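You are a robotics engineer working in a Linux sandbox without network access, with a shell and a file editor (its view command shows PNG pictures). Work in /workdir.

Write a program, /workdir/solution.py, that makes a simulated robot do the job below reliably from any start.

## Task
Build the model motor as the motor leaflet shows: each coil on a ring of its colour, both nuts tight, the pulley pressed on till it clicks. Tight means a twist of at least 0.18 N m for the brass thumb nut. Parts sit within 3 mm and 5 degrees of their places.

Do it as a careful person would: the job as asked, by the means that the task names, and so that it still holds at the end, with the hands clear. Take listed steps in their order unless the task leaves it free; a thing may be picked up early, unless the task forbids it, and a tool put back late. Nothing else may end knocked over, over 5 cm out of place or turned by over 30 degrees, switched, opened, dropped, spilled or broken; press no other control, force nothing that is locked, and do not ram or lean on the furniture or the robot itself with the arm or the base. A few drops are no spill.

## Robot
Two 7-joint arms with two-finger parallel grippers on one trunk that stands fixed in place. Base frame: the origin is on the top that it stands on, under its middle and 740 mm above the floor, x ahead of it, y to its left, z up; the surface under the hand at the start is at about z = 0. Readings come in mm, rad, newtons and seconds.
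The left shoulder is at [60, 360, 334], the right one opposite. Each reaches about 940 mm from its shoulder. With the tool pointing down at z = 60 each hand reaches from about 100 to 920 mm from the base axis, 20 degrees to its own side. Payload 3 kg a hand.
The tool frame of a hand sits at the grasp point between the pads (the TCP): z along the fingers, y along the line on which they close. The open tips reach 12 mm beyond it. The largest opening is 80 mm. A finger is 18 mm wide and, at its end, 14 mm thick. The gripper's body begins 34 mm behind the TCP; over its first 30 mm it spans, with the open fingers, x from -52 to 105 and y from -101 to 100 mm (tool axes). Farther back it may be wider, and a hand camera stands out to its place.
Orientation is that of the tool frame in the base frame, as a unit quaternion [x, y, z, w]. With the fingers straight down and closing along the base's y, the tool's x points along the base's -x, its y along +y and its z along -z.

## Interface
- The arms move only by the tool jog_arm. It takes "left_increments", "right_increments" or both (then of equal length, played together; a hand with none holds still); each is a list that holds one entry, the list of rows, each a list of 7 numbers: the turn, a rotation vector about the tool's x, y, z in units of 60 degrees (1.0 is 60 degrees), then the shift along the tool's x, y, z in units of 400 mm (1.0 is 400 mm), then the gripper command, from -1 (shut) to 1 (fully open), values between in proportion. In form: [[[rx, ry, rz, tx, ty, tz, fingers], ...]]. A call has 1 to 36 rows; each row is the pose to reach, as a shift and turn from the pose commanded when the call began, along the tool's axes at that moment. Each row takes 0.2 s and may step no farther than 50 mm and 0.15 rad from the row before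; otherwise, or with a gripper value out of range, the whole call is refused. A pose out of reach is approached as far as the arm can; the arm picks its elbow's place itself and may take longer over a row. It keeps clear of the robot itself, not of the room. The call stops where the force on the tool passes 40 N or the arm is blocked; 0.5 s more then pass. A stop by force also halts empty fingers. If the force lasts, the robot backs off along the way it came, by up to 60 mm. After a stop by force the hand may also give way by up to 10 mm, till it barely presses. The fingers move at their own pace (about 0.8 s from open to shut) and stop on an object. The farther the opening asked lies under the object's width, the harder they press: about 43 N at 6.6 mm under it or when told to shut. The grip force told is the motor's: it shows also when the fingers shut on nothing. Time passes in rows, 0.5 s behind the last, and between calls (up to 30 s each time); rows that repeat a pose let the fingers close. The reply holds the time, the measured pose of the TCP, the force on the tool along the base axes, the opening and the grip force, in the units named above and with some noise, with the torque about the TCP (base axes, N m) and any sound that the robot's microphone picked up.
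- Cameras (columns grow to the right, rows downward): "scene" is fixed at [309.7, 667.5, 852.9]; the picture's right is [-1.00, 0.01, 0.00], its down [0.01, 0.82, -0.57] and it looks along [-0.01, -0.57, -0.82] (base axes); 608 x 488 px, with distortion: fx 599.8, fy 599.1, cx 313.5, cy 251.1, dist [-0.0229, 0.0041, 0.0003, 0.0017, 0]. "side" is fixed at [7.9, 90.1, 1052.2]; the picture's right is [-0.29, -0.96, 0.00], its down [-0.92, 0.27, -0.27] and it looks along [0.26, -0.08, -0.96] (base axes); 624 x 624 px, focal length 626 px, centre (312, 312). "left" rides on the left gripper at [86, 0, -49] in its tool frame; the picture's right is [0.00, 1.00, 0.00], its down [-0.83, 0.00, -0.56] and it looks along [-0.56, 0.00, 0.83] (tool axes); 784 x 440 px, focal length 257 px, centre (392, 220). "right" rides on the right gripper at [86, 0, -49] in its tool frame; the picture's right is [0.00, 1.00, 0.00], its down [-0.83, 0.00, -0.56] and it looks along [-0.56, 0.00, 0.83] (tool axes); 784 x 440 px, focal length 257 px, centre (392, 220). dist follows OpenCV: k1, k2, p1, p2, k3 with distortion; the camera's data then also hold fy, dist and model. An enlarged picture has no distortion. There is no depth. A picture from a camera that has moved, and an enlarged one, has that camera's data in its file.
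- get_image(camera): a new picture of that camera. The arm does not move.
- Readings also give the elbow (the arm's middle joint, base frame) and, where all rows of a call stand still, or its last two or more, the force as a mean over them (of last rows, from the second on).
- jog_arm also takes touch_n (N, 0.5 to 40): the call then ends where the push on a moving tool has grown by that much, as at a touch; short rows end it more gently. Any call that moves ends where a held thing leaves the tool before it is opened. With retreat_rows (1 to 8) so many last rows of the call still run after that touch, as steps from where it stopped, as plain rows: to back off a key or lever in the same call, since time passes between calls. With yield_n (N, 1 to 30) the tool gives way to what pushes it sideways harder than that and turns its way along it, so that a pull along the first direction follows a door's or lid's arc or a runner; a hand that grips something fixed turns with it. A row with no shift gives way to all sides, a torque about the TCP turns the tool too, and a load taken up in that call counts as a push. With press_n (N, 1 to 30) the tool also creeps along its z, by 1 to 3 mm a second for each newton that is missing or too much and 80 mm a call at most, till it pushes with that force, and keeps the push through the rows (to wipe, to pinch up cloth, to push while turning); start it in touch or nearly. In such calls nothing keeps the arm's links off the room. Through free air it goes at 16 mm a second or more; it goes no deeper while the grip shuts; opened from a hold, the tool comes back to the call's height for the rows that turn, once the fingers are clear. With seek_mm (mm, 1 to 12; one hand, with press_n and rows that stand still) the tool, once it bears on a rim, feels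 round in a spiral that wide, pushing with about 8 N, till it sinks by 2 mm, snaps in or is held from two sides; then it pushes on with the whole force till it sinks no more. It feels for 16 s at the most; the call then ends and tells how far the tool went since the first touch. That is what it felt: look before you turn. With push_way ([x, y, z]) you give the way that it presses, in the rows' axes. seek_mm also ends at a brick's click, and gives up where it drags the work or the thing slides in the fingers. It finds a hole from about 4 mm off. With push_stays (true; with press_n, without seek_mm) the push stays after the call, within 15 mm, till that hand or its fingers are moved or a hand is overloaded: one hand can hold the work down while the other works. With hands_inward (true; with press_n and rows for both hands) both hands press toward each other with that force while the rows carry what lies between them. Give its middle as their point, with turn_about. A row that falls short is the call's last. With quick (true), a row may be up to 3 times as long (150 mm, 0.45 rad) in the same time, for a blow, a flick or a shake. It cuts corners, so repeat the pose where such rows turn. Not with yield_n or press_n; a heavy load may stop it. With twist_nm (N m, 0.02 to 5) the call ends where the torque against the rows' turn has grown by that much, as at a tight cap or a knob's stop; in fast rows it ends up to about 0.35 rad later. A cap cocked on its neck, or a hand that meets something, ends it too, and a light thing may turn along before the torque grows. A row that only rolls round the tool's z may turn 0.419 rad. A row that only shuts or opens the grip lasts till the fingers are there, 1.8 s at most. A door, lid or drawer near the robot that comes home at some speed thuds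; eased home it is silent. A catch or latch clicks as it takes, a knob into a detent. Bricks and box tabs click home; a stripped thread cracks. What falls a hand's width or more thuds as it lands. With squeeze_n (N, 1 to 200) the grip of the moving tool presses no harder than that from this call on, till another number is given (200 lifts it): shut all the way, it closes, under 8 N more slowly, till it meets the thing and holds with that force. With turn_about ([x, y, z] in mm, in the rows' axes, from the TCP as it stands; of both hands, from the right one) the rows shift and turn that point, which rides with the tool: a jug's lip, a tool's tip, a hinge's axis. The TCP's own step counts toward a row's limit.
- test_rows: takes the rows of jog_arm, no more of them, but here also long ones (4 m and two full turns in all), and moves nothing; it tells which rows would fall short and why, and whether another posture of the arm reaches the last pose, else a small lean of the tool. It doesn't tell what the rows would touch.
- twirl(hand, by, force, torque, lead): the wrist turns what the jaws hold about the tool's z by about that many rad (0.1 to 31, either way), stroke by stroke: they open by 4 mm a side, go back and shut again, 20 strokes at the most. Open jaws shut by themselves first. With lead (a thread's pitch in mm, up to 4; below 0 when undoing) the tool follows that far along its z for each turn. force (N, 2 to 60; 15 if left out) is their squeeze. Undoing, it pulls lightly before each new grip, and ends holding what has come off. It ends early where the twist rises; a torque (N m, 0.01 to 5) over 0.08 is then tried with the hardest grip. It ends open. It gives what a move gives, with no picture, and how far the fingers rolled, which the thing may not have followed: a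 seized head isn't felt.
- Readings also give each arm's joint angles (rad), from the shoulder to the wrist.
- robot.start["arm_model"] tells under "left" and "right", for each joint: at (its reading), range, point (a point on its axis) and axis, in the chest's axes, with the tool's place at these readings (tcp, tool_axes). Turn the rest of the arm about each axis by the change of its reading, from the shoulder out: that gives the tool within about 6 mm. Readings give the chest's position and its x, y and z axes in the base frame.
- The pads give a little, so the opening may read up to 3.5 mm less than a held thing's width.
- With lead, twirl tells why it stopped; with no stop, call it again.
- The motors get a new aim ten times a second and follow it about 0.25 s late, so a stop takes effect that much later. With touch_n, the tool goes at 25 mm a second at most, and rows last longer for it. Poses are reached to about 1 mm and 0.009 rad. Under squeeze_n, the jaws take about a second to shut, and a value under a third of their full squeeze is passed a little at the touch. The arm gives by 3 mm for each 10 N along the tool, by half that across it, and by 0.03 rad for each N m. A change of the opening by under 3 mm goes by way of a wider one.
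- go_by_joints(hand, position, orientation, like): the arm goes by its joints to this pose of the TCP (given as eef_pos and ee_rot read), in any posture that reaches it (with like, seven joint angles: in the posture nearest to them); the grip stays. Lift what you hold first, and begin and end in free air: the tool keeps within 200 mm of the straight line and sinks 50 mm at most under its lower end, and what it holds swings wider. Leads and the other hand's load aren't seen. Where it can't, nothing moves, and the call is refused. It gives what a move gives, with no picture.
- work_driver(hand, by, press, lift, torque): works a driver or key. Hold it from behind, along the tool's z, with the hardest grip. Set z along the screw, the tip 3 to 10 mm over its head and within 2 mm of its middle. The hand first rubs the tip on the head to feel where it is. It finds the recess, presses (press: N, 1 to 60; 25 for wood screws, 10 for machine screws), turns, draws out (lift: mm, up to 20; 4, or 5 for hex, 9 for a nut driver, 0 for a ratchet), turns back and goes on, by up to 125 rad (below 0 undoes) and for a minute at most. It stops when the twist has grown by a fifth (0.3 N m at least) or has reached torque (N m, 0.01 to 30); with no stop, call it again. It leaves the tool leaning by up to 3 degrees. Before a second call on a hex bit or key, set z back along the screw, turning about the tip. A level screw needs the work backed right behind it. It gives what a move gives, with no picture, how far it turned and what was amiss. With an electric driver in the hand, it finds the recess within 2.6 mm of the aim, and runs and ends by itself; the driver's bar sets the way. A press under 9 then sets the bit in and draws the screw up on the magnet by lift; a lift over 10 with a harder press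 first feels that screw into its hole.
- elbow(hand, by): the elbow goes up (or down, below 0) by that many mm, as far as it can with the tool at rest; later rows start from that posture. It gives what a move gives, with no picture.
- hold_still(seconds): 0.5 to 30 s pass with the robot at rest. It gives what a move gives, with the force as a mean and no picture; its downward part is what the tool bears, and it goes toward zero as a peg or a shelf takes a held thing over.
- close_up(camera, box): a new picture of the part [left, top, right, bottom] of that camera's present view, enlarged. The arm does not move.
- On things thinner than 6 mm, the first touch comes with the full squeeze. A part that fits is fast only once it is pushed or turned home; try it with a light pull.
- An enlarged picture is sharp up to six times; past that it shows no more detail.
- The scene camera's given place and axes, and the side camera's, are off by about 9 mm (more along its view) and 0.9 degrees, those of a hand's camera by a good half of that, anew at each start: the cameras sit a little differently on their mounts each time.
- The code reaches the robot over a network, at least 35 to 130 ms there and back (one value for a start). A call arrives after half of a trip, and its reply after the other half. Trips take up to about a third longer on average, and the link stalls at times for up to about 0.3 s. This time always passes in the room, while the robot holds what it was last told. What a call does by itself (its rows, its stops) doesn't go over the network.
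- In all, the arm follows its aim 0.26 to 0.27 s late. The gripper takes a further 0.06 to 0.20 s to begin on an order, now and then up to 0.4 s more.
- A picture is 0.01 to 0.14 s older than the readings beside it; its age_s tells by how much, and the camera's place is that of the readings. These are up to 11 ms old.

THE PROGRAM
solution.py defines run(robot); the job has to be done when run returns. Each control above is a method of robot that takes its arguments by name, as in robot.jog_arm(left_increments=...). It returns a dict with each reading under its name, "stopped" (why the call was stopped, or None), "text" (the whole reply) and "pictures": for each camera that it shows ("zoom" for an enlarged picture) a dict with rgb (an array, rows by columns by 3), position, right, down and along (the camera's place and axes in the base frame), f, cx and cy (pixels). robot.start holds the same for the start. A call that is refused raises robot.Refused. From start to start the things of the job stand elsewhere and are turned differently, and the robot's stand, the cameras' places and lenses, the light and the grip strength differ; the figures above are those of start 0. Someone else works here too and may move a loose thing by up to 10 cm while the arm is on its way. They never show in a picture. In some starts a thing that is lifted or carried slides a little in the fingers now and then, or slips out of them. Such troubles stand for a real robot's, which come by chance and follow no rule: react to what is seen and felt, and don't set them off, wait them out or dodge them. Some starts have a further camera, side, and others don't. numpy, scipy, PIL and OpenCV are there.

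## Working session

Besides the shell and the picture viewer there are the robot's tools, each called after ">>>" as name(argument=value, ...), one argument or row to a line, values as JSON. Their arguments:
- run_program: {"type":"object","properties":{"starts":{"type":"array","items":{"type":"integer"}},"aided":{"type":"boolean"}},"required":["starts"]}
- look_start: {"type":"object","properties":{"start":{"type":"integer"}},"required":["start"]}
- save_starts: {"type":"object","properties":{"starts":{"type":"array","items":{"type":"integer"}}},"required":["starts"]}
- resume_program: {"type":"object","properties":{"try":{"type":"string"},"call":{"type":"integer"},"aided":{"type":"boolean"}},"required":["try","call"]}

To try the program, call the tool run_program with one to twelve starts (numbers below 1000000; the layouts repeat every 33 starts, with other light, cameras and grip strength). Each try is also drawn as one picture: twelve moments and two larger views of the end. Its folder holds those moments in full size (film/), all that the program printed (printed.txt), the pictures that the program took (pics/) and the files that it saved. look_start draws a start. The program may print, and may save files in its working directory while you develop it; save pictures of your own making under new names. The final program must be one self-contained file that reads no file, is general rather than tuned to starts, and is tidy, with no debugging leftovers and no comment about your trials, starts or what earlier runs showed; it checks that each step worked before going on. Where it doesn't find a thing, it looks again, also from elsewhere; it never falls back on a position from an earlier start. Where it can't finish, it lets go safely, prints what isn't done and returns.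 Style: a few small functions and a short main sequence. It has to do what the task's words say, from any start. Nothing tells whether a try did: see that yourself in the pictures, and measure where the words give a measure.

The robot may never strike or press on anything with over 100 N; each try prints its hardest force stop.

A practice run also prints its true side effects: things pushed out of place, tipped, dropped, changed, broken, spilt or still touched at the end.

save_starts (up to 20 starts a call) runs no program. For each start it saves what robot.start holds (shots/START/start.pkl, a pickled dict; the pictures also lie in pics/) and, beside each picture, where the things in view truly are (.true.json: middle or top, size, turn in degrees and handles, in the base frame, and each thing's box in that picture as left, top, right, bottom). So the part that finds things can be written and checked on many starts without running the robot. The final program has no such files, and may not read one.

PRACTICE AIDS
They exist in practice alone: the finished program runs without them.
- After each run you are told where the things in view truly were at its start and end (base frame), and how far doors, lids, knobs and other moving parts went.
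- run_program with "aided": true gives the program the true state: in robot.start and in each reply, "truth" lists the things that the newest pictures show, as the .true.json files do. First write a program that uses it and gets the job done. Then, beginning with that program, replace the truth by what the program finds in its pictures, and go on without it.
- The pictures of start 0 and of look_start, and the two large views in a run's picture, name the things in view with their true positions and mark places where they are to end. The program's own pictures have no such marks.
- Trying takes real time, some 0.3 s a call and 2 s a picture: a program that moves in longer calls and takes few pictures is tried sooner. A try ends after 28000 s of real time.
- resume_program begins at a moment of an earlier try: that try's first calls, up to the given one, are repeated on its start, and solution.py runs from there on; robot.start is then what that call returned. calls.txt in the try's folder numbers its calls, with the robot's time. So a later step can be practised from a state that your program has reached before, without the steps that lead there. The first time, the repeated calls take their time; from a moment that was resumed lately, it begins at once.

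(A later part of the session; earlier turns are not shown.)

>>> run_program(
  starts=[249,254,255,256,257,258],
)

```text
start 249: the program ran to its end; ended at 971 s after 713 calls; force stops 0; side effects: none; picture: runs/035_start249/film.png
truly, at the start (base frame, mm): red coil middle [294.0, 33.0, 12.0], turned -132.0 degrees; yellow coil middle [376.0, -13.0, 12.0], turned -78.0 degrees; blue coil middle [441.0, -45.0, 12.0], turned 168.0 degrees; red coil middle [174.0, -16.0, 12.0], turned -120.0 degrees; yellow coil middle [92.0, 173.0, 12.0], turned 18.0 degrees; blue coil middle [359.0, 95.0, 12.0], turned -110.0 degrees; spacer tube middle [278.0, -485.0, 50.0], turned -102.0 degrees; spacer tube middle [421.0, -375.0, 50.0], turned -102.0 degrees; bronze bush middle [430.0, -295.0, 9.0], turned 133.0 degrees; magnet rotor middle [380.0, -465.0, 56.0], turned -102.0 degrees; bearing bridge middle [374.0, 187.0, 5.0], turned -9.0 degrees; bronze bush middle [195.0, -254.0, 9.0], turned -175.0 degrees; brass thumb nut middle [200.0, -70.0, 8.0], turned 81.0 degrees; brass thumb nut middle [240.0, 8.0, 8.0], turned 150.0 degrees; belt pulley middle [467.0, 106.0, 8.0], turned -169.0 degrees; motor leaflet middle [602.0, -175.0, 133.0], turned -94.0 degrees
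truly, at the end (base frame, mm): red coil middle [289.0, -128.0, 32.0], turned -179.0 degrees; yellow coil middle [354.0, -167.0, 32.0], turned -140.0 degrees; blue coil middle [288.0, -204.0, 32.0], turned 161.0 degrees; red coil middle [331.0, -204.0, 32.0], turned -135.0 degrees; yellow coil middle [266.0, -166.0, 32.0], turned 91.0 degrees; blue coil middle [333.0, -128.0, 32.0], turned 178.0 degrees; spacer tube middle [308.0, -252.0, 50.0], turned -9.0 degrees; spacer tube middle [313.0, -80.0, 50.0], turned -8.0 degrees; bronze bush middle [310.0, -166.0, 21.0], turned 74.0 degrees; magnet rotor middle [310.0, -166.0, 66.0], turned -43.0 degrees; bearing bridge middle [311.0, -166.0, 85.0], turned -91.0 degrees; bronze bush middle [310.0, -166.0, 91.0], turned 108.0 degrees; brass thumb nut middle [312.0, -80.0, 97.0], turned 64.0 degrees; brass thumb nut middle [308.0, -252.0, 97.0], turned 111.0 degrees; belt pulley middle [310.0, -166.0, 114.0], turned 160.0 degrees; blue knurled nut middle [175.0, -954.0, 91.0], turned -90.0 degrees
The motor is built.

start 254: the program ran to its end; ended at 1009 s after 861 calls; force stops 0; side effects: none; picture: runs/035_start254/film.png
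truly, at the start (base frame, mm): red coil middle [252.0, 183.0, 12.0], turned 142.0 degrees; yellow coil middle [204.0, 282.0, 12.0], turned 60.0 degrees; blue coil middle [329.0, 142.0, 12.0], turned -102.0 degrees; red coil middle [52.0, 197.0, 12.0], turned -141.0 degrees; yellow coil middle [332.0, 76.0, 12.0], turned -5.0 degrees; blue coil middle [74.0, 66.0, 12.0], turned 164.0 degrees; spacer tube middle [298.0, -422.0, 50.0], turned -84.0 degrees; spacer tube middle [400.0, -273.0, 50.0], turned -84.0 degrees; bronze bush middle [203.0, -380.0, 9.0], turned -154.0 degrees; magnet rotor middle [443.0, -446.0, 52.0], turned 62.0 degrees; bearing bridge middle [482.0, 290.0, 5.0], turned -176.0 degrees; bronze bush middle [418.0, -136.0, 9.0], turned -18.0 degrees; brass thumb nut middle [321.0, 257.0, 8.0], turned -7.0 degrees; brass thumb nut middle [283.0, 82.0, 8.0], turned 64.0 degrees; belt pulley middle [442.0, 21.0, 8.0], turned 120.0 degrees; motor leaflet middle [596.0, -50.0, 133.0], turned -90.0 degrees
truly, at the end (base frame, mm): red coil middle [293.0, -31.0, 32.0], turned -103.0 degrees; yellow coil middle [270.0, -69.0, 32.0], turned 164.0 degrees; blue coil middle [337.0, -32.0, 32.0], turned -163.0 degrees; red coil middle [335.0, -108.0, 32.0], turned -37.0 degrees; yellow coil middle [358.0, -71.0, 32.0], turned -66.0 degrees; blue coil middle [292.0, -107.0, 32.0], turned 73.0 degrees; spacer tube middle [313.0, -156.0, 50.0], turned 156.0 degrees; spacer tube middle [315.0, 16.0, 50.0], turned -116.0 degrees; bronze bush middle [314.0, -70.0, 91.0], turned -5.0 degrees; magnet rotor middle [314.0, -70.0, 66.0], turned 136.0 degrees; bearing bridge middle [314.0, -70.0, 85.0], turned -91.0 degrees; bronze bush middle [314.0, -70.0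, 21.0], turned -33.0 degrees; brass thumb nut middle [315.0, 16.0, 97.0], turned -91.0 degrees; brass thumb nut middle [313.0, -156.0, 97.0], turned -10.0 degrees; belt pulley middle [314.0, -70.0, 114.0], turned 119.0 degrees; blue knurled nut middle [175.0, -854.0, 91.0], turned -90.0 degrees
putting on the red coil, attempt 1: it is no longer where it was
putting on the pulley, attempt 1: the hand did not get all the way
The motor is built.

start 255: the program ran to its end; ended at 941 s after 724 calls; force stops 0; side effects: none; picture: runs/035_start255/film.png
truly, at the start (base frame, mm): red coil middle [108.0, 60.0, 12.0], turned -116.0 degrees; yellow coil middle [211.0, 119.0, 12.0], turned 167.0 degrees; blue coil middle [433.0, 25.0, 12.0], turned -126.0 degrees; red coil middle [284.0, 180.0, 12.0], turned -30.0 degrees; yellow coil middle [519.0, 287.0, 12.0], turned 66.0 degrees; blue coil middle [249.0, 250.0, 12.0], turned 10.0 degrees; spacer tube middle [262.0, -351.0, 50.0], turned -87.0 degrees; spacer tube middle [373.0, -210.0, 50.0], turned -87.0 degrees; bronze bush middle [429.0, -137.0, 9.0], turned 144.0 degrees; magnet rotor middle [390.0, -394.0, 52.0], turned -52.0 degrees; bearing bridge middle [416.0, 250.0, 5.0], turned -94.0 degrees; bronze bush middle [180.0, -216.0, 9.0], turned -169.0 degrees; brass thumb nut middle [323.0, 263.0, 8.0], turned -75.0 degrees; brass thumb nut middle [156.0, 251.0, 8.0], turned -77.0 degrees; belt pulley middle [187.0, 311.0, 8.0], turned -16.0 degrees; motor leaflet middle [589.0, -64.0, 133.0], turned -85.0 degrees
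truly, at the end (base frame, mm): red coil middle [337.0, -58.0, 32.0], turned -176.0 degrees; yellow coil middle [271.0, -20.0, 32.0], turned 107.0 degrees; blue coil middle [292.0, -59.0, 32.0], turned -152.0 degrees; red coil middle [293.0, 18.0, 32.0], turned -75.0 degrees; yellow coil middle [359.0, -20.0, 32.0], turned -69.0 degrees; blue coil middle [337.0, 18.0, 32.0], turned -20.0 degrees; spacer tube middle [314.0, -106.0, 50.0], turned -133.0 degrees; spacer tube middle [314.0, 66.0, 50.0], turned -45.0 degrees; bronze bush middle [315.0, -21.0, 21.0], turned 103.0 degrees; magnet rotor middle [315.0, -21.0, 66.0], turned -6.0 degrees; bearing bridge middle [315.0, -21.0, 85.0], turned -90.0 degrees; bronze bush middle [315.0, -20.0, 91.0], turned -65.0 degrees; brass thumb nut middle [314.0, 66.0, 97.0], turned -132.0 degrees; brass thumb nut middle [315.0, -106.0, 97.0], turned -57.0 degrees; belt pulley middle [315.0, -21.0, 114.0], turned 29.0 degrees; blue knurled nut middle [175.0, -804.0, 91.0], turned -90.0 degrees
The motor is built.

start 256: the program ran to its end; ended at 922 s after 726 calls; force stops 0; side effects: none; picture: runs/035_start256/film.png
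truly, at the start (base frame, mm): red coil middle [165.0, 177.0, 12.0], turned -150.0 degrees; yellow coil middle [297.0, 167.0, 12.0], turned -41.0 degrees; blue coil middle [38.0, 119.0, 12.0], turned 74.0 degrees; red coil middle [196.0, 80.0, 12.0], turned 31.0 degrees; yellow coil middle [192.0, 283.0, 12.0], turned 77.0 degrees; blue coil middle [459.0, 10.0, 12.0], turned 8.0 degrees; spacer tube middle [294.0, -412.0, 50.0], turned -91.0 degrees; spacer tube middle [414.0, -278.0, 50.0], turned -91.0 degrees; bronze bush middle [159.0, -80.0, 9.0], turned -159.0 degrees; magnet rotor middle [405.0, -471.0, 52.0], turned -15.0 degrees; bearing bridge middle [415.0, 241.0, 5.0], turned -126.0 degrees; bronze bush middle [428.0, -95.0, 9.0], turned 121.0 degrees; brass thumb nut middle [294.0, 279.0, 8.0], turned 30.0 degrees; brass thumb nut middle [106.0, -4.0, 8.0], turned -39.0 degrees; belt pulley middle [284.0, 94.0, 8.0], turned 74.0 degrees; rotor stand middle [360.0, -351.0, 17.0], turned -91.0 degrees
truly, at the end (base frame, mm): red coil middle [336.0, -109.0, 32.0], turned -165.0 degrees; yellow coil middle [357.0, -71.0, 32.0], turned 151.0 degrees; blue coil middle [292.0, -109.0, 32.0], turned -76.0 degrees; red coil middle [292.0, -33.0, 32.0], turned -30.0 degrees; yellow coil middle [269.0, -71.0, 32.0], turned -179.0 degrees; blue coil middle [335.0, -33.0, 32.0], turned -5.0 degrees; spacer tube middle [314.0, -156.0, 50.0], turned 149.0 degrees; spacer tube middle [314.0, 15.0, 50.0], turned -50.0 degrees; bronze bush middle [314.0, -71.0, 91.0], turned -129.0 degrees; magnet rotor middle [313.0, -71.0, 66.0], turned -15.0 degrees; bearing bridge middle [313.0, -72.0, 85.0], turned -90.0 degrees; bronze bush middle [313.0, -71.0, 21.0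], turned 91.0 degrees; brass thumb nut middle [314.0, 15.0, 97.0], turned -45.0 degrees; brass thumb nut middle [313.0, -157.0, 97.0], turned -115.0 degrees; belt pulley middle [313.0, -71.0, 114.0], turned 59.0 degrees; blue knurled nut middle [175.0, -854.0, 91.0], turned -90.0 degrees
The motor is built.

start 257: the program ran to its end; ended at 1280 s after 1060 calls; force stops 0; side effects: none; picture: runs/035_start257/film.png
truly, at the start (base frame, mm): red coil middle [230.0, 207.0, 12.0], turned -117.0 degrees; yellow coil middle [306.0, 231.0, 12.0], turned -168.0 degrees; blue coil middle [126.0, 124.0, 12.0], turned 78.0 degrees; red coil middle [331.0, 174.0, 12.0], turned -30.0 degrees; yellow coil middle [333.0, 325.0, 12.0], turned -174.0 degrees; blue coil middle [539.0, 290.0, 12.0], turned -13.0 degrees; spacer tube middle [241.0, -327.0, 50.0], turned -83.0 degrees; spacer tube middle [341.0, -178.0, 50.0], turned -83.0 degrees; bronze bush middle [106.0, -146.0, 9.0], turned -39.0 degrees; magnet rotor middle [359.0, -374.0, 52.0], turned -153.0 degrees; bearing bridge middle [391.0, 255.0, 5.0], turned -91.0 degrees; bronze bush middle [158.0, -269.0, 9.0], turned 68.0 degrees; brass thumb nut middle [86.0, 197.0, 8.0], turned -133.0 degrees; brass thumb nut middle [402.0, 416.0, 8.0], turned -61.0 degrees; belt pulley middle [248.0, 373.0, 8.0], turned 91.0 degrees; dynamo trainer drain button middle [797.0, 195.0, 98.0], slid to -0.0 (shut 0.0, open 3.0)
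truly, at the end (base frame, mm): red coil middle [243.0, 70.0, 32.0], turned -163.0 degrees; yellow coil middle [308.0, 31.0, 32.0], turned -139.0 degrees; blue coil middle [242.0, -7.0, 32.0], turned -8.0 degrees; red coil middle [286.0, -7.0, 32.0], turned -136.0 degrees; yellow coil middle [221.0, 31.0, 32.0], turned -30.0 degrees; blue coil middle [287.0, 69.0, 32.0], turned -149.0 degrees; spacer tube middle [263.0, -55.0, 50.0], turned -99.0 degrees; spacer tube middle [265.0, 117.0, 50.0], turned -83.0 degrees; bronze bush middle [264.0, 31.0, 21.0], turned 44.0 degrees; magnet rotor middle [264.0, 31.0, 66.0], turned -63.0 degrees; bearing bridge middle [264.0, 31.0, 85.0], turned -91.0 degrees; bronze bush middle [264.0, 31.0, 91.0], turned -9.0 degrees; brass thumb nut middle [263.0, -55.0, 97.0], turned -68.0 degrees; brass thumb nut middle [265.0, 117.0, 97.0], turned -171.0 degrees; belt pulley middle [264.0, 31.0, 114.0], turned 165.0 degrees; blue knurled nut middle [125.0, -754.0, 91.0], turned -90.0 degrees
truly, parts that move: dynamo trainer drain button slides from 0 (shut) to 3 (open) mm: -0 at the start, -0 to -0 on the way, -0 at the end; robot right wheel turns from 0 (shut) to 360 (open) degrees: -0 at the start, -0 to -0 on the way, -0 at the end; dynamo trainer load dial turns from 0 (shut) to 100 (open) degrees: 0 at the start, 0 to 0 on the way, 0 at the end
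putting on the bush, attempt 1: it slipped out of the fingers
putting on the yellow coil, attempt 1: it slipped out of the fingers
putting on the blue coil, attempt 1: it slipped out of the fingers
The motor is built.

start 258: the program ran to its end; ended at 956 s after 714 calls; force stops 0; side effects: none; picture: runs/035_start258/film.png
truly, at the start (base frame, mm): red coil middle [539.0, 220.0, 12.0], turned -120.0 degrees; yellow coil middle [265.0, 168.0, 12.0], turned -165.0 degrees; blue coil middle [116.0, 211.0, 12.0], turned -31.0 degrees; red coil middle [192.0, 238.0, 12.0], turned -34.0 degrees; yellow coil middle [384.0, 253.0, 12.0], turned -15.0 degrees; blue coil middle [175.0, -102.0, 12.0], turned -112.0 degrees; spacer tube middle [262.0, -372.0, 50.0], turned -90.0 degrees; spacer tube middle [380.0, -236.0, 50.0], turned -90.0 degrees; bronze bush middle [197.0, -298.0, 9.0], turned -35.0 degrees; magnet rotor middle [427.0, -378.0, 52.0], turned -173.0 degrees; bearing bridge middle [435.0, 155.0, 5.0], turned -90.0 degrees; bronze bush middle [288.0, -445.0, 9.0], turned 13.0 degrees; brass thumb nut middle [364.0, 137.0, 8.0], turned -21.0 degrees; brass thumb nut middle [435.0, -85.0, 8.0], turned 100.0 degrees; belt pulley middle [280.0, 299.0, 8.0], turned -119.0 degrees; motor leaflet middle [572.0, -44.0, 133.0], turned -89.0 degrees
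truly, at the end (base frame, mm): red coil middle [293.0, -31.0, 32.0], turned 75.0 degrees; yellow coil middle [358.0, -70.0, 32.0], turned 39.0 degrees; blue coil middle [336.0, -32.0, 32.0], turned 29.0 degrees; red coil middle [336.0, -108.0, 32.0], turned -18.0 degrees; yellow coil middle [271.0, -69.0, 32.0], turned -120.0 degrees; blue coil middle [292.0, -108.0, 32.0], turned -92.0 degrees; spacer tube middle [314.0, -155.0, 50.0], turned 179.0 degrees; spacer tube middle [315.0, 17.0, 50.0], turned -128.0 degrees; bronze bush middle [314.0, -69.0, 21.0], turned -105.0 degrees; magnet rotor middle [314.0, -69.0, 66.0], turned -22.0 degrees; bearing bridge middle [314.0, -69.0, 85.0], turned -90.0 degrees; bronze bush middle [314.0, -69.0, 91.0], turned -151.0 degrees; brass thumb nut middle [314.0, 16.0, 97.0], turned -101.0 degrees; brass thumb nut middle [314.0, -156.0, 97.0], turned -15.0 degrees; belt pulley middle [314.0, -69.0, 114.0], turned -179.0 degrees; blue knurled nut middle [175.0, -854.0, 91.0], turned -90.0 degrees
The motor is built.
```

```bash
cd /workdir; ls; ls runs | tail -20; wc -l src/*.py
```

```text
__pycache__
dv.py
ed.py
exp
lg.sh
mk.sh
mont.py
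pics
py.sh
runs
shots
solution.py
src
start0
tr.sh
truth.py
v
vis0.py
032_start170
032_start184
032_start187
032_start200
032_start208
032_start209
033_start170
033_start208
034_start184
034_start187
034_start245
034_start246
034_start247
034_start248
035_start249
035_start254
035_start255
035_start256
035_start257
035_start258
   72 src/a_head.py
  161 src/b_kit.py
  199 src/c_arm.py
  157 src/d_plan.py
   46 src/dev.py
  183 src/e_see.py
   75 src/f_map.py
  150 src/g_find.py
  220 src/h_bench.py
  363 src/i_handle.py
  116 src/j_main.py
 1742 total
```

```bash
cd /workdir; grep STATIC runs/035_*/log.txt | cut -c1-260 | head -60; grep -n -i "RETREAT\|TROUBLE" runs/035_*/log.txt | cut -c1-220 | head -40
```

```text
runs/035_start249/log.txt:   STATIC 22.9 [0.05, 0.1, -0.02, 0.1, 0.02, -0.08, -0.05, -0.03, 0.02, 0.09, 0.15, 0.12, 0.13, 0.12, 0.05, 0.07]
runs/035_start254/log.txt:   STATIC 40.1 [-0.1, 0.14, -0.1, 0.03, -0.09, 0.09, 0.01, 0.26, 0.14, 0.19, 0.1, 0.26, 0.14, 0.2, 0.19, 0.17]
runs/035_start255/log.txt:   STATIC 28.2 [0.17, 0.04, 0.15, 0.03, 0.05, 0.0, -0.03, 0.1, 0.14, 0.06, 0.09, 0.04, 0.15, 0.05, 0.06, 0.14]
runs/035_start256/log.txt:   STATIC 33.9 [0.14, 0.05, 0.1, 0.04, 0.03, 0.03, -0.04, 0.02, 0.12, 0.17, 0.19, 0.16, 0.17, 0.18, 0.03, 0.14]
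runs/035_start257/log.txt:   STATIC 36.1 [0.1, 0.13, 0.14, 0.1, 0.09, 0.12, 0.08, -0.01, 0.0, 0.09, 0.06, 0.1, 0.12, 0.17, 0.26, 0.25]
runs/035_start258/log.txt:   STATIC 37.1 [0.09, 0.07, 0.06, 0.06, -0.02, -0.06, 0.04, 0.0, 0.23, 0.12, 0.2, 0.1, 0.16, 0.06, 0.1, 0.07]
runs/035_start254/log.txt:129:TROUBLE it is no longer where it was 
runs/035_start254/log.txt:792:TROUBLE the hand did not get all the way 
runs/035_start257/log.txt:103:TROUBLE it slipped out of the fingers 
runs/035_start257/log.txt:299:TROUBLE it slipped out of the fingers 
runs/035_start257/log.txt:448:TROUBLE it slipped out of the fingers 
```

```bash
cd /workdir; cat src/a_head.py src/b_kit.py src/c_arm.py
```

```text
"""Builds the model motor of the leaflet with two arms, guided by the hand cameras and by touch.

Lengths are in mm and the base frame, unless said otherwise. A pose is a position and a rotation matrix.
"""
from collections import Counter
from contextlib import suppress
from dataclasses import dataclass, field, replace
from functools import cache, cached_property
from itertools import islice, product

import cv2
import numpy as np
from scipy.ndimage import gaussian_filter1d, map_coordinates
from scipy.spatial import KDTree
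from scipy.spatial.distance import cdist
from scipy.spatial.transform import Rotation

UP = np.array([0.0, 0.0, 1.0])


class Trouble(Exception):
    """A step did not work."""


def unit(v):
    return v / (np.linalg.norm(v, axis=-1, keepdims=True) + 1e-12)


def turn(axis, degrees):
    return Rotation.from_euler(axis, degrees, degrees=True).as_matrix()


def spin(vector):
    return Rotation.from_rotvec(vector).as_matrix()


def swing(a, b):
    """The shortest rotation that takes direction a to direction b."""
    return Rotation.align_vectors([b], [a])[0].as_matrix()


def angle(a, b):
    return np.degrees(np.arccos(np.clip(np.dot(unit(a), unit(b)), -1, 1)))


def gap(a, b):
    """The distance between two points as seen from above."""
    return np.linalg.norm((np.asarray(a) - b)[..., :2], axis=-1)


def pointing(yaw, tilt=0.0):
    """Fingers down, turned about the vertical, then leant so that the camera rises."""
    return turn("z", yaw) @ np.diag([-1.0, 1.0, -1.0]) @ turn("y", tilt)


def ring(radius, count):
    t = np.linspace(0, 2 * np.pi, count, endpoint=False)
    return radius * np.stack([np.cos(t), np.sin(t), 0 * t], 1)

def line(a, b):
    """Points along a line, each with the stretch of line that it stands for."""
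    a, b = np.array(a, float), np.array(b, float)
    count = int(np.linalg.norm(b - a) ** 0.6) + 1
    return np.c_[a + (np.arange(count)[:, None] + 0.5) / count * (b - a), np.tile((b - a) / count, (count, 1))]


def grid(centre, reach, step):
    """Points on a level plane about a centre."""
    x, y = (np.arange(-(r // step), r // step + 1) * step for r in np.broadcast_to(reach, 2))
    return centre + np.stack(np.meshgrid(x, y, [0.0]), -1).reshape(-1, 3)


# ---------------------------------------------------------------- the kit

CORES = ring(44, 6)
STUDS = np.array([[0.0, 85.0, 0.0], [0.0, -85.0, 0.0]])
SLAB_TOP = 20.0  # of the motor's base plate and of the wooden stand


@dataclass(frozen=True)
class Shape:
    """Upright rods (x, y, radius, bottom, top), blocks (half x, half y, bottom, top), round edges (x, y, radius, z)."""
    rods: tuple = ()
    blocks: tuple = ()
    circles: tuple = ()

    def __add__(self, other):
        return Shape(self.rods + other.rods, self.blocks + other.blocks, self.circles + other.circles)

    def at(self, *places):
        """The shape at each of some places; blocks only change their height."""
        return Shape(tuple((a + x, b + y, r, low + z, top + z) for x, y, z in places for a, b, r, low, top in self.rods),
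                     tuple((a, b, low + z, top + z) for x, y, z in places for a, b, low, top in self.blocks),
                     tuple((a + x, b + y, r, c + z) for x, y, z in places for a, b, r, c in self.circles))

    @cached_property
    def height(self):
        return max(solid[-1] for solid in self.rods + self.blocks)

    @cached_property
    def skin(self):
        """Points all over the surface."""
        points = []
        for x, y, radius, bottom, top in self.rods:
            for z in np.linspace(bottom, top, int((top - bottom) / 7) + 2):
                points.append(ring(radius, max(8, int(radius * 1.3))) + [x, y, z])
            points += [ring(r, int(r) + 1) + [x, y, top] for r in np.arange(0, radius - 4, 8)]
        for a, b, bottom, top in self.blocks:
            face = np.array(list(product(np.linspace(-a, a, int(a / 4) + 1), np.linspace(-b, b, int(b / 4) + 1), [0])))
            rim = face[(abs(face[:, 0]) == a) | (abs(face[:, 1]) == b)]
            points += [face + top * UP, rim + (bottom + top) / 2 * UP, rim + bottom * UP]
        return np.vstack(points)

    @cached_property
    def rims(self):
        """The sharp edges, in the form that line gives."""
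        parts = []
        for x, y, radius, z in self.circles:
            points = ring(radius, int(7 * radius ** 0.5))
            parts.append(np.c_[points + [x, y, z], np.cross(UP, points) * 2 * np.pi / len(points)])
        for a, b, *levels in self.blocks:
            corners = [(a, b), (-a, b), (-a, -b), (a, -b), (a, b)]
            parts += [line((*p, z), (*q, z)) for p, q in zip(corners, corners[1:]) for z in levels]
        return np.vstack(parts)


def turned(*profile):
    """A round shape, from the corners (radius, z) of its profile."""
    rods = tuple((0, 0, max(r, s), z, top) for (r, z), (s, top) in zip(profile, profile[1:]) if top > z)
    return Shape(rods, (), tuple((0, 0, *corner) for corner in profile))


def block(half_x, half_y, top):
    return Shape(blocks=((half_x, half_y, 0, top),))


@dataclass(eq=False)
class Kind:
    """What is known of one kind of thing."""
    name: str
    shape: Shape
    tints: tuple = ()  # the tints that show within reach of its middle, each with at least that share
    reach: float = 0.0
    share: float = 0.3
    tilts: tuple = (0, 90)  # in which it can rest; with one over 90 among them, its two ends differ
    width: float = 0.0  # between the pads
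    waist: float = 0.0  # where on its axis it is gripped
    ledge: float = 0.0  # the finger tips stay this far over its foot

    @property
    def small(self):
        return 0 < self.reach < 18 and not self.shape.blocks

    @property
    def reversible(self):
        return max(self.tilts) <= 90


BOBBIN = turned((5.4, 0.9), (6.3, 0), (15, 0.35), (15, 2.3), (14.2, 2.8), (14.2, 21.3), (15, 21.5), (15, 23.5), (6.3, 24),
                (5.4, 23.1))
COILS = {tint: Kind(f"{tint} coil", BOBBIN, (tint,), 15, 0.1, width=30, waist=12, ledge=12)
         for tint in ("red", "yellow", "blue")}
BUSH = Kind("bush", turned((4.2, 1), (5.4, 0), (6.8, 0), (7.8, 1), (7.8, 8), (11.8, 8), (11.8, 17), (10.9, 18), (5.4, 18),
                           (4.2, 17)), ("bronze",), 12, tilts=(0, 63, 90, 180), width=24, waist=13, ledge=9.5)
NUT = Kind("nut", turned((3.2, 0.9), (4.2, 0), (7, 0), (7, 5.5), (12.9, 5.5), (12.9, 14.4), (12.4, 15), (4.2, 15),
                         (3.2, 14.1)), ("yellow",), 13, tilts=(0, 90, 180), width=26, waist=10, ledge=5)
PULLEY = Kind("pulley", turned((3.1, 1.3), (4.2, 0), (17, 0), (17, 3), (12, 7), (12, 9), (17, 13), (17, 16), (4.2, 16),
                               (3.1, 14.7)), ("orange",), 17, width=34, waist=8, ledge=1.5)
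SPACER = Kind("spacer", turned((4.1, 0), (8, 0.25), (8, 59.75), (4.1, 60)), width=16, waist=49)
ROTOR = Kind("rotor", turned((4, 0), (4, 16), (11, 16), (11, 37), (58, 37), (58, 43), (11, 43), (11, 63), (4, 63),
                             (4, 92), (3, 92), (3, 103), (2, 104)),
             ("red", "green"), 54, 0.02, (0, 34, 132), width=8, waist=82)
BRIDGE = Kind("bridge", block(16, 100, 10) + turned((8.2, 10)) + turned((3.8, 10)).at(*STUDS),
              ("green",), 16, 0.4, (0, 6, -6, 14, -14), width=32, waist=5, ledge=1.5)
PLATE = Kind("base plate", block(75, 105, SLAB_TOP) + turned((8, 19.6)) + turned((3, 20), (3, 100)).at(*STUDS)
             + turned((18.3, 20), (13.1, 20), (5, 20), (5, 44), (3.5, 46)).at(*CORES), tuple(COILS), 62, 0.012, (0,))
PEG = turned((4, 0), (4, 14))  # on the stand, inside each spacer
STAND = Kind("stand", block(94, 94, SLAB_TOP), ("wood",), 90, 0.4, (0,))
PARTS = [ROTOR, BRIDGE, PULLEY] + 2 * [*COILS.values(), BUSH, NUT, SPACER]


@dataclass(eq=False)
class Thing:
    """A thing at a pose; its origin is the middle of its foot when it stands as in the leaflet."""
    kind: Kind
    pos: np.ndarray
    rot: np.ndarray = field(default_factory=lambda: np.eye(3))
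    score: float = 0.0  # how well the last pictures bore it out

    @property
    def shape(self):
        return self.kind.shape

    @property
    def axis(self):
        return self.rot[:, 2]

    @property
    def middle(self):
        return self.at(self.shape.height / 2 * UP)

    @property
    def skin(self):
        return self.at(self.shape.skin)

    @property
    def span(self):
        """How wide it is between the pads, when it is given in the tool frame."""
        return self.shape.height if abs(self.axis[1]) > 0.7 else self.kind.width

    def at(self, points):
        return self.pos + np.asarray(points, float) @ self.rot.T

    def moved(self, pos, rot=np.eye(3)):
        """The same thing, carried by a frame that goes from the origin to this pose."""
        return replace(self, pos=pos + rot @ self.pos, rot=rot @ self.rot)

    def within(self, pos, rot):
        """The same thing, given in the frame that has this pose."""
        return self.moved(-rot.T @ pos, rot.T)

    def plus(self, shape):
        """The same thing with a shape added to it."""
        return replace(self, kind=replace(self.kind, shape=self.shape + shape))

    def reversed(self):
        return replace(self, pos=self.at(self.shape.height * UP), rot=self.rot @ turn("x", 180))

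    def covers(self, points):
        """Which points lie over or under its first block."""
        return (abs((points - self.pos) @ self.rot)[..., :2] < self.shape.blocks[0][:2]).all(-1)



# ---------------------------------------------------------------- arms and hands

PAD = np.array([0.0, 0.0, 3.0])  # the pads' middle in the tool frame


@cache
def hand_boxes(opening):
    """The hand as boxes (low corners, high corners) in the tool frame; the fingers and the body come first."""
    w, boxes = opening / 2, []
    for out, back, front in ((15, -6, 12), (21, -14, -6), (27, -34, -14)):
        boxes += [(-10, w, back, 10, w + out, front), (-10, -w - out, back, 10, -w, front)]
    boxes += [(-20, -102, -112, 20, 102, -34), (-32, -60, -112, 32, 60, -70), (-53, -17, -84, 0, 17, -45),
              (74, -16, -84, 109, 16, -48), (0, -8, -98, 80, 8, -68), (-47, -92, -150, 47, 92, -107)]
    boxes = np.array(boxes, float)
    return boxes[:, :3], boxes[:, 3:]


def clearance(pos, rot, boxes, cloud, cap=30.0):
    """How far boxes carried at a pose keep from the points of a cloud; below 0 they reach into it."""
    low, high = (np.float32(corners.T[..., None]) for corners in boxes)
    local = np.float32(rot.T @ cloud.T - (pos @ rot)[:, None])
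    local = local.compress(((local > low.min(1) - cap) & (local < high.max(1) + cap)).all(0), 1)[:, None]
    over = np.maximum(low - local, local - high)
    deepest = over.max(0).min(initial=cap)
    return float(deepest if deepest <= 0 else np.sqrt((np.maximum(over, 0) ** 2).sum(0).min(initial=cap ** 2)))


def lowest(pos, rot, boxes):
    return pos[2] + np.minimum(boxes[0] * rot[2], boxes[1] * rot[2]).sum(1).min()


def least_height(rot, ledge=1.5):
    """How high over a surface the TCP must stay for the hand to clear it, the finger tips by ledge."""
    tips = [corners[:2] for corners in hand_boxes(0.0)]
    return max(ledge - lowest(np.zeros(3), rot, tips), 1.2 - lowest(np.zeros(3), rot, hand_boxes(0.0)))


def wrist(q):
    """0, or 1 or -1 where the wrist is turned over to work near the shoulder; that can't change while holding."""
    return int(q[4] / 1.6)


class Chain:
    """An arm's kinematics, for many postures at once."""

    def __init__(self, model, chest):
        self.zero = np.array(model["at"])
        self.low, self.high = np.array(model["range"]).T
        self.points, self.axes = np.array(model["point"]) + chest, unit(np.array(model["axis"]))
        self.tcp, self.tool = np.array(model["tcp"]) + chest, np.array(model["tool_axes"]).T
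        self.shoulder = self.points[0]

    def forward(self, q):
        rot, shift, points, axes = np.tile(np.eye(3), (len(q), 1, 1)), 0.0, [], []
        for k in range(7):
            points.append(rot @ self.points[k] + shift)
            axes.append(rot @ self.axes[k])
            rot = rot @ spin((q[:, k] - self.zero[k])[:, None] * self.axes[k])
            shift = points[-1] - rot @ self.points[k]
        return rot @ self.tcp + shift, rot @ self.tool, np.stack(points, 1), np.stack(axes, 1)

    def strain(self, q):
        """How far each joint is toward its stop, from -1 to 1."""
        return (2 * q - self.low - self.high) / (self.high - self.low)

    def solve(self, pos, rot, q, steps=40):
        """Postures near q for these poses, kept off the stops, and which of them reach."""
        for step in range(steps):
            now, facing, points, axes = self.forward(q)
            error = np.c_[(pos - now) / 300, Rotation.from_matrix(rot @ facing.transpose(0, 2, 1)).as_rotvec()]
            columns = np.concatenate([np.cross(axes, now[:, None] - points) / 300, axes], 2)
            jacobian = columns.transpose(0, 2, 1)
            inverse = columns @ np.linalg.inv(jacobian @ columns + 1e-3 * np.eye(6))
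            ease = -0.2 * self.strain(q) ** 9 * (step < steps - 6)
            change = ease + (inverse @ (error[..., None] - jacobian @ ease[..., None]))[..., 0]
            change *= np.minimum(1, 0.4 / (abs(change).max(1, keepdims=True) + 1e-9))
            q = np.clip(q + change, self.low + 0.03, self.high - 0.03)
        return q, np.linalg.norm(error, axis=1) < 0.006

    def bearing(self, pos):
        """The turn of the first joint that faces a place."""
        x, y, _ = (pos - self.shoulder).T
        return np.arctan2(y, x) * np.sign(self.axes[0, 2])

    def seeds(self, pos, wrists, since):
        """Postures with some ways of the wrist to search from, and for which position each is."""
        out, over = np.array([(0.9, -0.8, -0.9, 2.4, -0.7, 0.9), (0, 0.35, 0, 2.9, 2.3, 0)])
        mirror = [-1, 1, -1, 1, -1, 1]
        arms = [(0, 0, 0, 2.4, 0, 0.9), out, out * mirror, over, over * mirror]
        if wrist(since):
            arms.append(since[:6] - self.bearing(self.forward(since[None])[0][0]) * np.eye(6)[0])
        postures = np.array([(*arm, roll) for arm in arms for roll in (-2.2, 0.6) if wrist(arm) in wrists])
        owner, pick = np.nonzero(gap(pos, self.shoulder)[:, None] < [400 if wrist(q) else np.inf for q in postures])
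        return postures[pick] + np.outer(self.bearing(pos[owner]), np.eye(7)[0]), owner


class Hand:
    """One arm with its gripper and camera, and the last readings of them."""

    def __init__(self, robot, side):
        self.robot, self.side = robot, side
        self.chain = Chain(robot.start["arm_model"][side], np.array(robot.start["chest position"]))
        self.mount = np.zeros(6)  # the camera's shift and turn from its given place
        self.white = np.ones(3)
        self.held = None  # the held thing, in the tool frame
        self.opening = 80.0
        self.trail = []  # the stops by which it came
        self.read(robot.start)

    def read(self, reply, aim=None):
        """Takes in a reply; aim is the pose last commanded, where that is known."""
        self.pos = np.array(reply[f"{self.side}_eef_pos"])
        self.rot = Rotation.from_quat(reply[f"{self.side}_ee_rot"]).as_matrix()
        self.q = np.array(reply[f"{self.side}_joint angles"])
        self.width = reply[f"{self.side}_width"]
        self.aim = aim if aim and np.linalg.norm(aim[0] - self.pos) < 5 else (self.pos, self.rot)
        if self.held and (self.width < self.held.span - 5 or "left the tool" in str(reply["stopped"])):
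            self.held = None
            raise Trouble("it slipped out of the fingers")
        return reply

    def rows(self, pos, rot, step=40.0, rest=0):
        shift = self.aim[1].T @ (pos - self.aim[0])
        twist = Rotation.from_matrix(self.aim[1].T @ rot).as_rotvec()
        count = int(min(max(np.linalg.norm(shift) / step, np.linalg.norm(twist) / 0.14) + 1, 36 - rest))
        parts = np.minimum(np.arange(1, count + rest + 1) / count, 1)
        rows = [[*(t * twist / np.radians(60)), *(t * shift / 400), self.opening / 40 - 1] for t in parts]
        return {f"{self.side}_increments": [np.array(rows).tolist()]}

    def jog(self, pos=None, rot=None, step=40.0, rest=0, **options):
        """Goes straight to a pose; what is left out of it stays as it is."""
        start = self.aim[0]
        pos, rot = start if pos is None else pos, self.aim[1] if rot is None else rot
        reply = self.robot.jog_arm(**self.rows(pos, rot, step, rest), **options)
        if "press_n" in options or "yield_n" in options:
            return self.read(reply)
        if reply["stopped"]:
            way = unit(pos - start)
            pos = start + way * np.dot(reply[f"{self.side}_eef_pos"] - start, way)
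        return self.read(reply, (pos, rot))

    def roll(self, by, pace=0.4, **options):
        """Rolls round the tool's z by some rad, at so much a row."""
        turns = np.linspace(0, by / np.radians(60), int(abs(by) / pace) + 2)
        rows = [[0, 0, float(t), 0, 0, 0, self.opening / 40 - 1] for t in turns[1:]]
        return self.read(self.robot.jog_arm(**{f"{self.side}_increments": [rows]}, **options))

    def may_reach(self, pos, rot):
        return "no clear posture" not in str(self.robot.test_rows(**self.rows(pos, rot)))

    def can_jog(self, pos, rot):
        return f"{self.side} hand would fall short" not in str(self.robot.test_rows(**self.rows(pos, rot)))

    def fingers(self, opening, squeeze=200):
        self.opening = float(np.clip(opening, 0, 80))
        self.jog(squeeze_n=squeeze)

    def ease(self, pos, rot):
        """Goes to a pose slowly; nothing should be in the way."""
        self.jog(pos, rot, step=10, touch_n=8)
        if np.linalg.norm(self.pos - pos) > 3.5:
            raise Trouble("the hand did not get all the way")

    def release(self, spare=10.0):
        if self.held:
            width, self.held = self.held.span, None
            self.fingers(width + spare)

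    def go(self, pos, rot, q=None, or_straight=True):
        """Goes to a pose by the joints, which is the most exact way, or else straight; False if it does not get there."""
        try:
            reply = self.robot.go_by_joints(hand=self.side, position=pos.tolist(),
                                            orientation=Rotation.from_matrix(rot).as_quat().tolist(),
                                            like=(self.q if q is None else q).tolist())
            self.read(reply, (pos, rot))
        except self.robot.Refused:
            if not (or_straight and self.can_jog(pos, rot)):
                return False
            reply = self.jog(pos, rot, step=20)
        if reply["stopped"]:
            raise Trouble("the arm met something on its way")
        return np.linalg.norm(self.pos - pos) < 8

    def room(self, pos, rot, cloud):
        """How far the hand and what it holds would keep from a cloud and the table, going straight to a pose."""
        twist, boxes = Rotation.from_matrix(rot @ self.rot.T).as_rotvec(), self.boxes()
        poses = [(self.pos + t * (pos - self.pos), spin(t * twist) @ self.rot) for t in np.linspace(0.05, 1, 20)]
        return min(min(clearance(*pose, boxes, cloud), lowest(*pose, boxes)) for pose in poses)

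    def boxes(self):
        """The hand and what it holds, as boxes."""
        low, high = hand_boxes(self.width)
        if self.held:
            points = self.held.skin
            low, high = np.vstack([low, points.min(0)]), np.vstack([high, points.max(0)])
        return low, high
```

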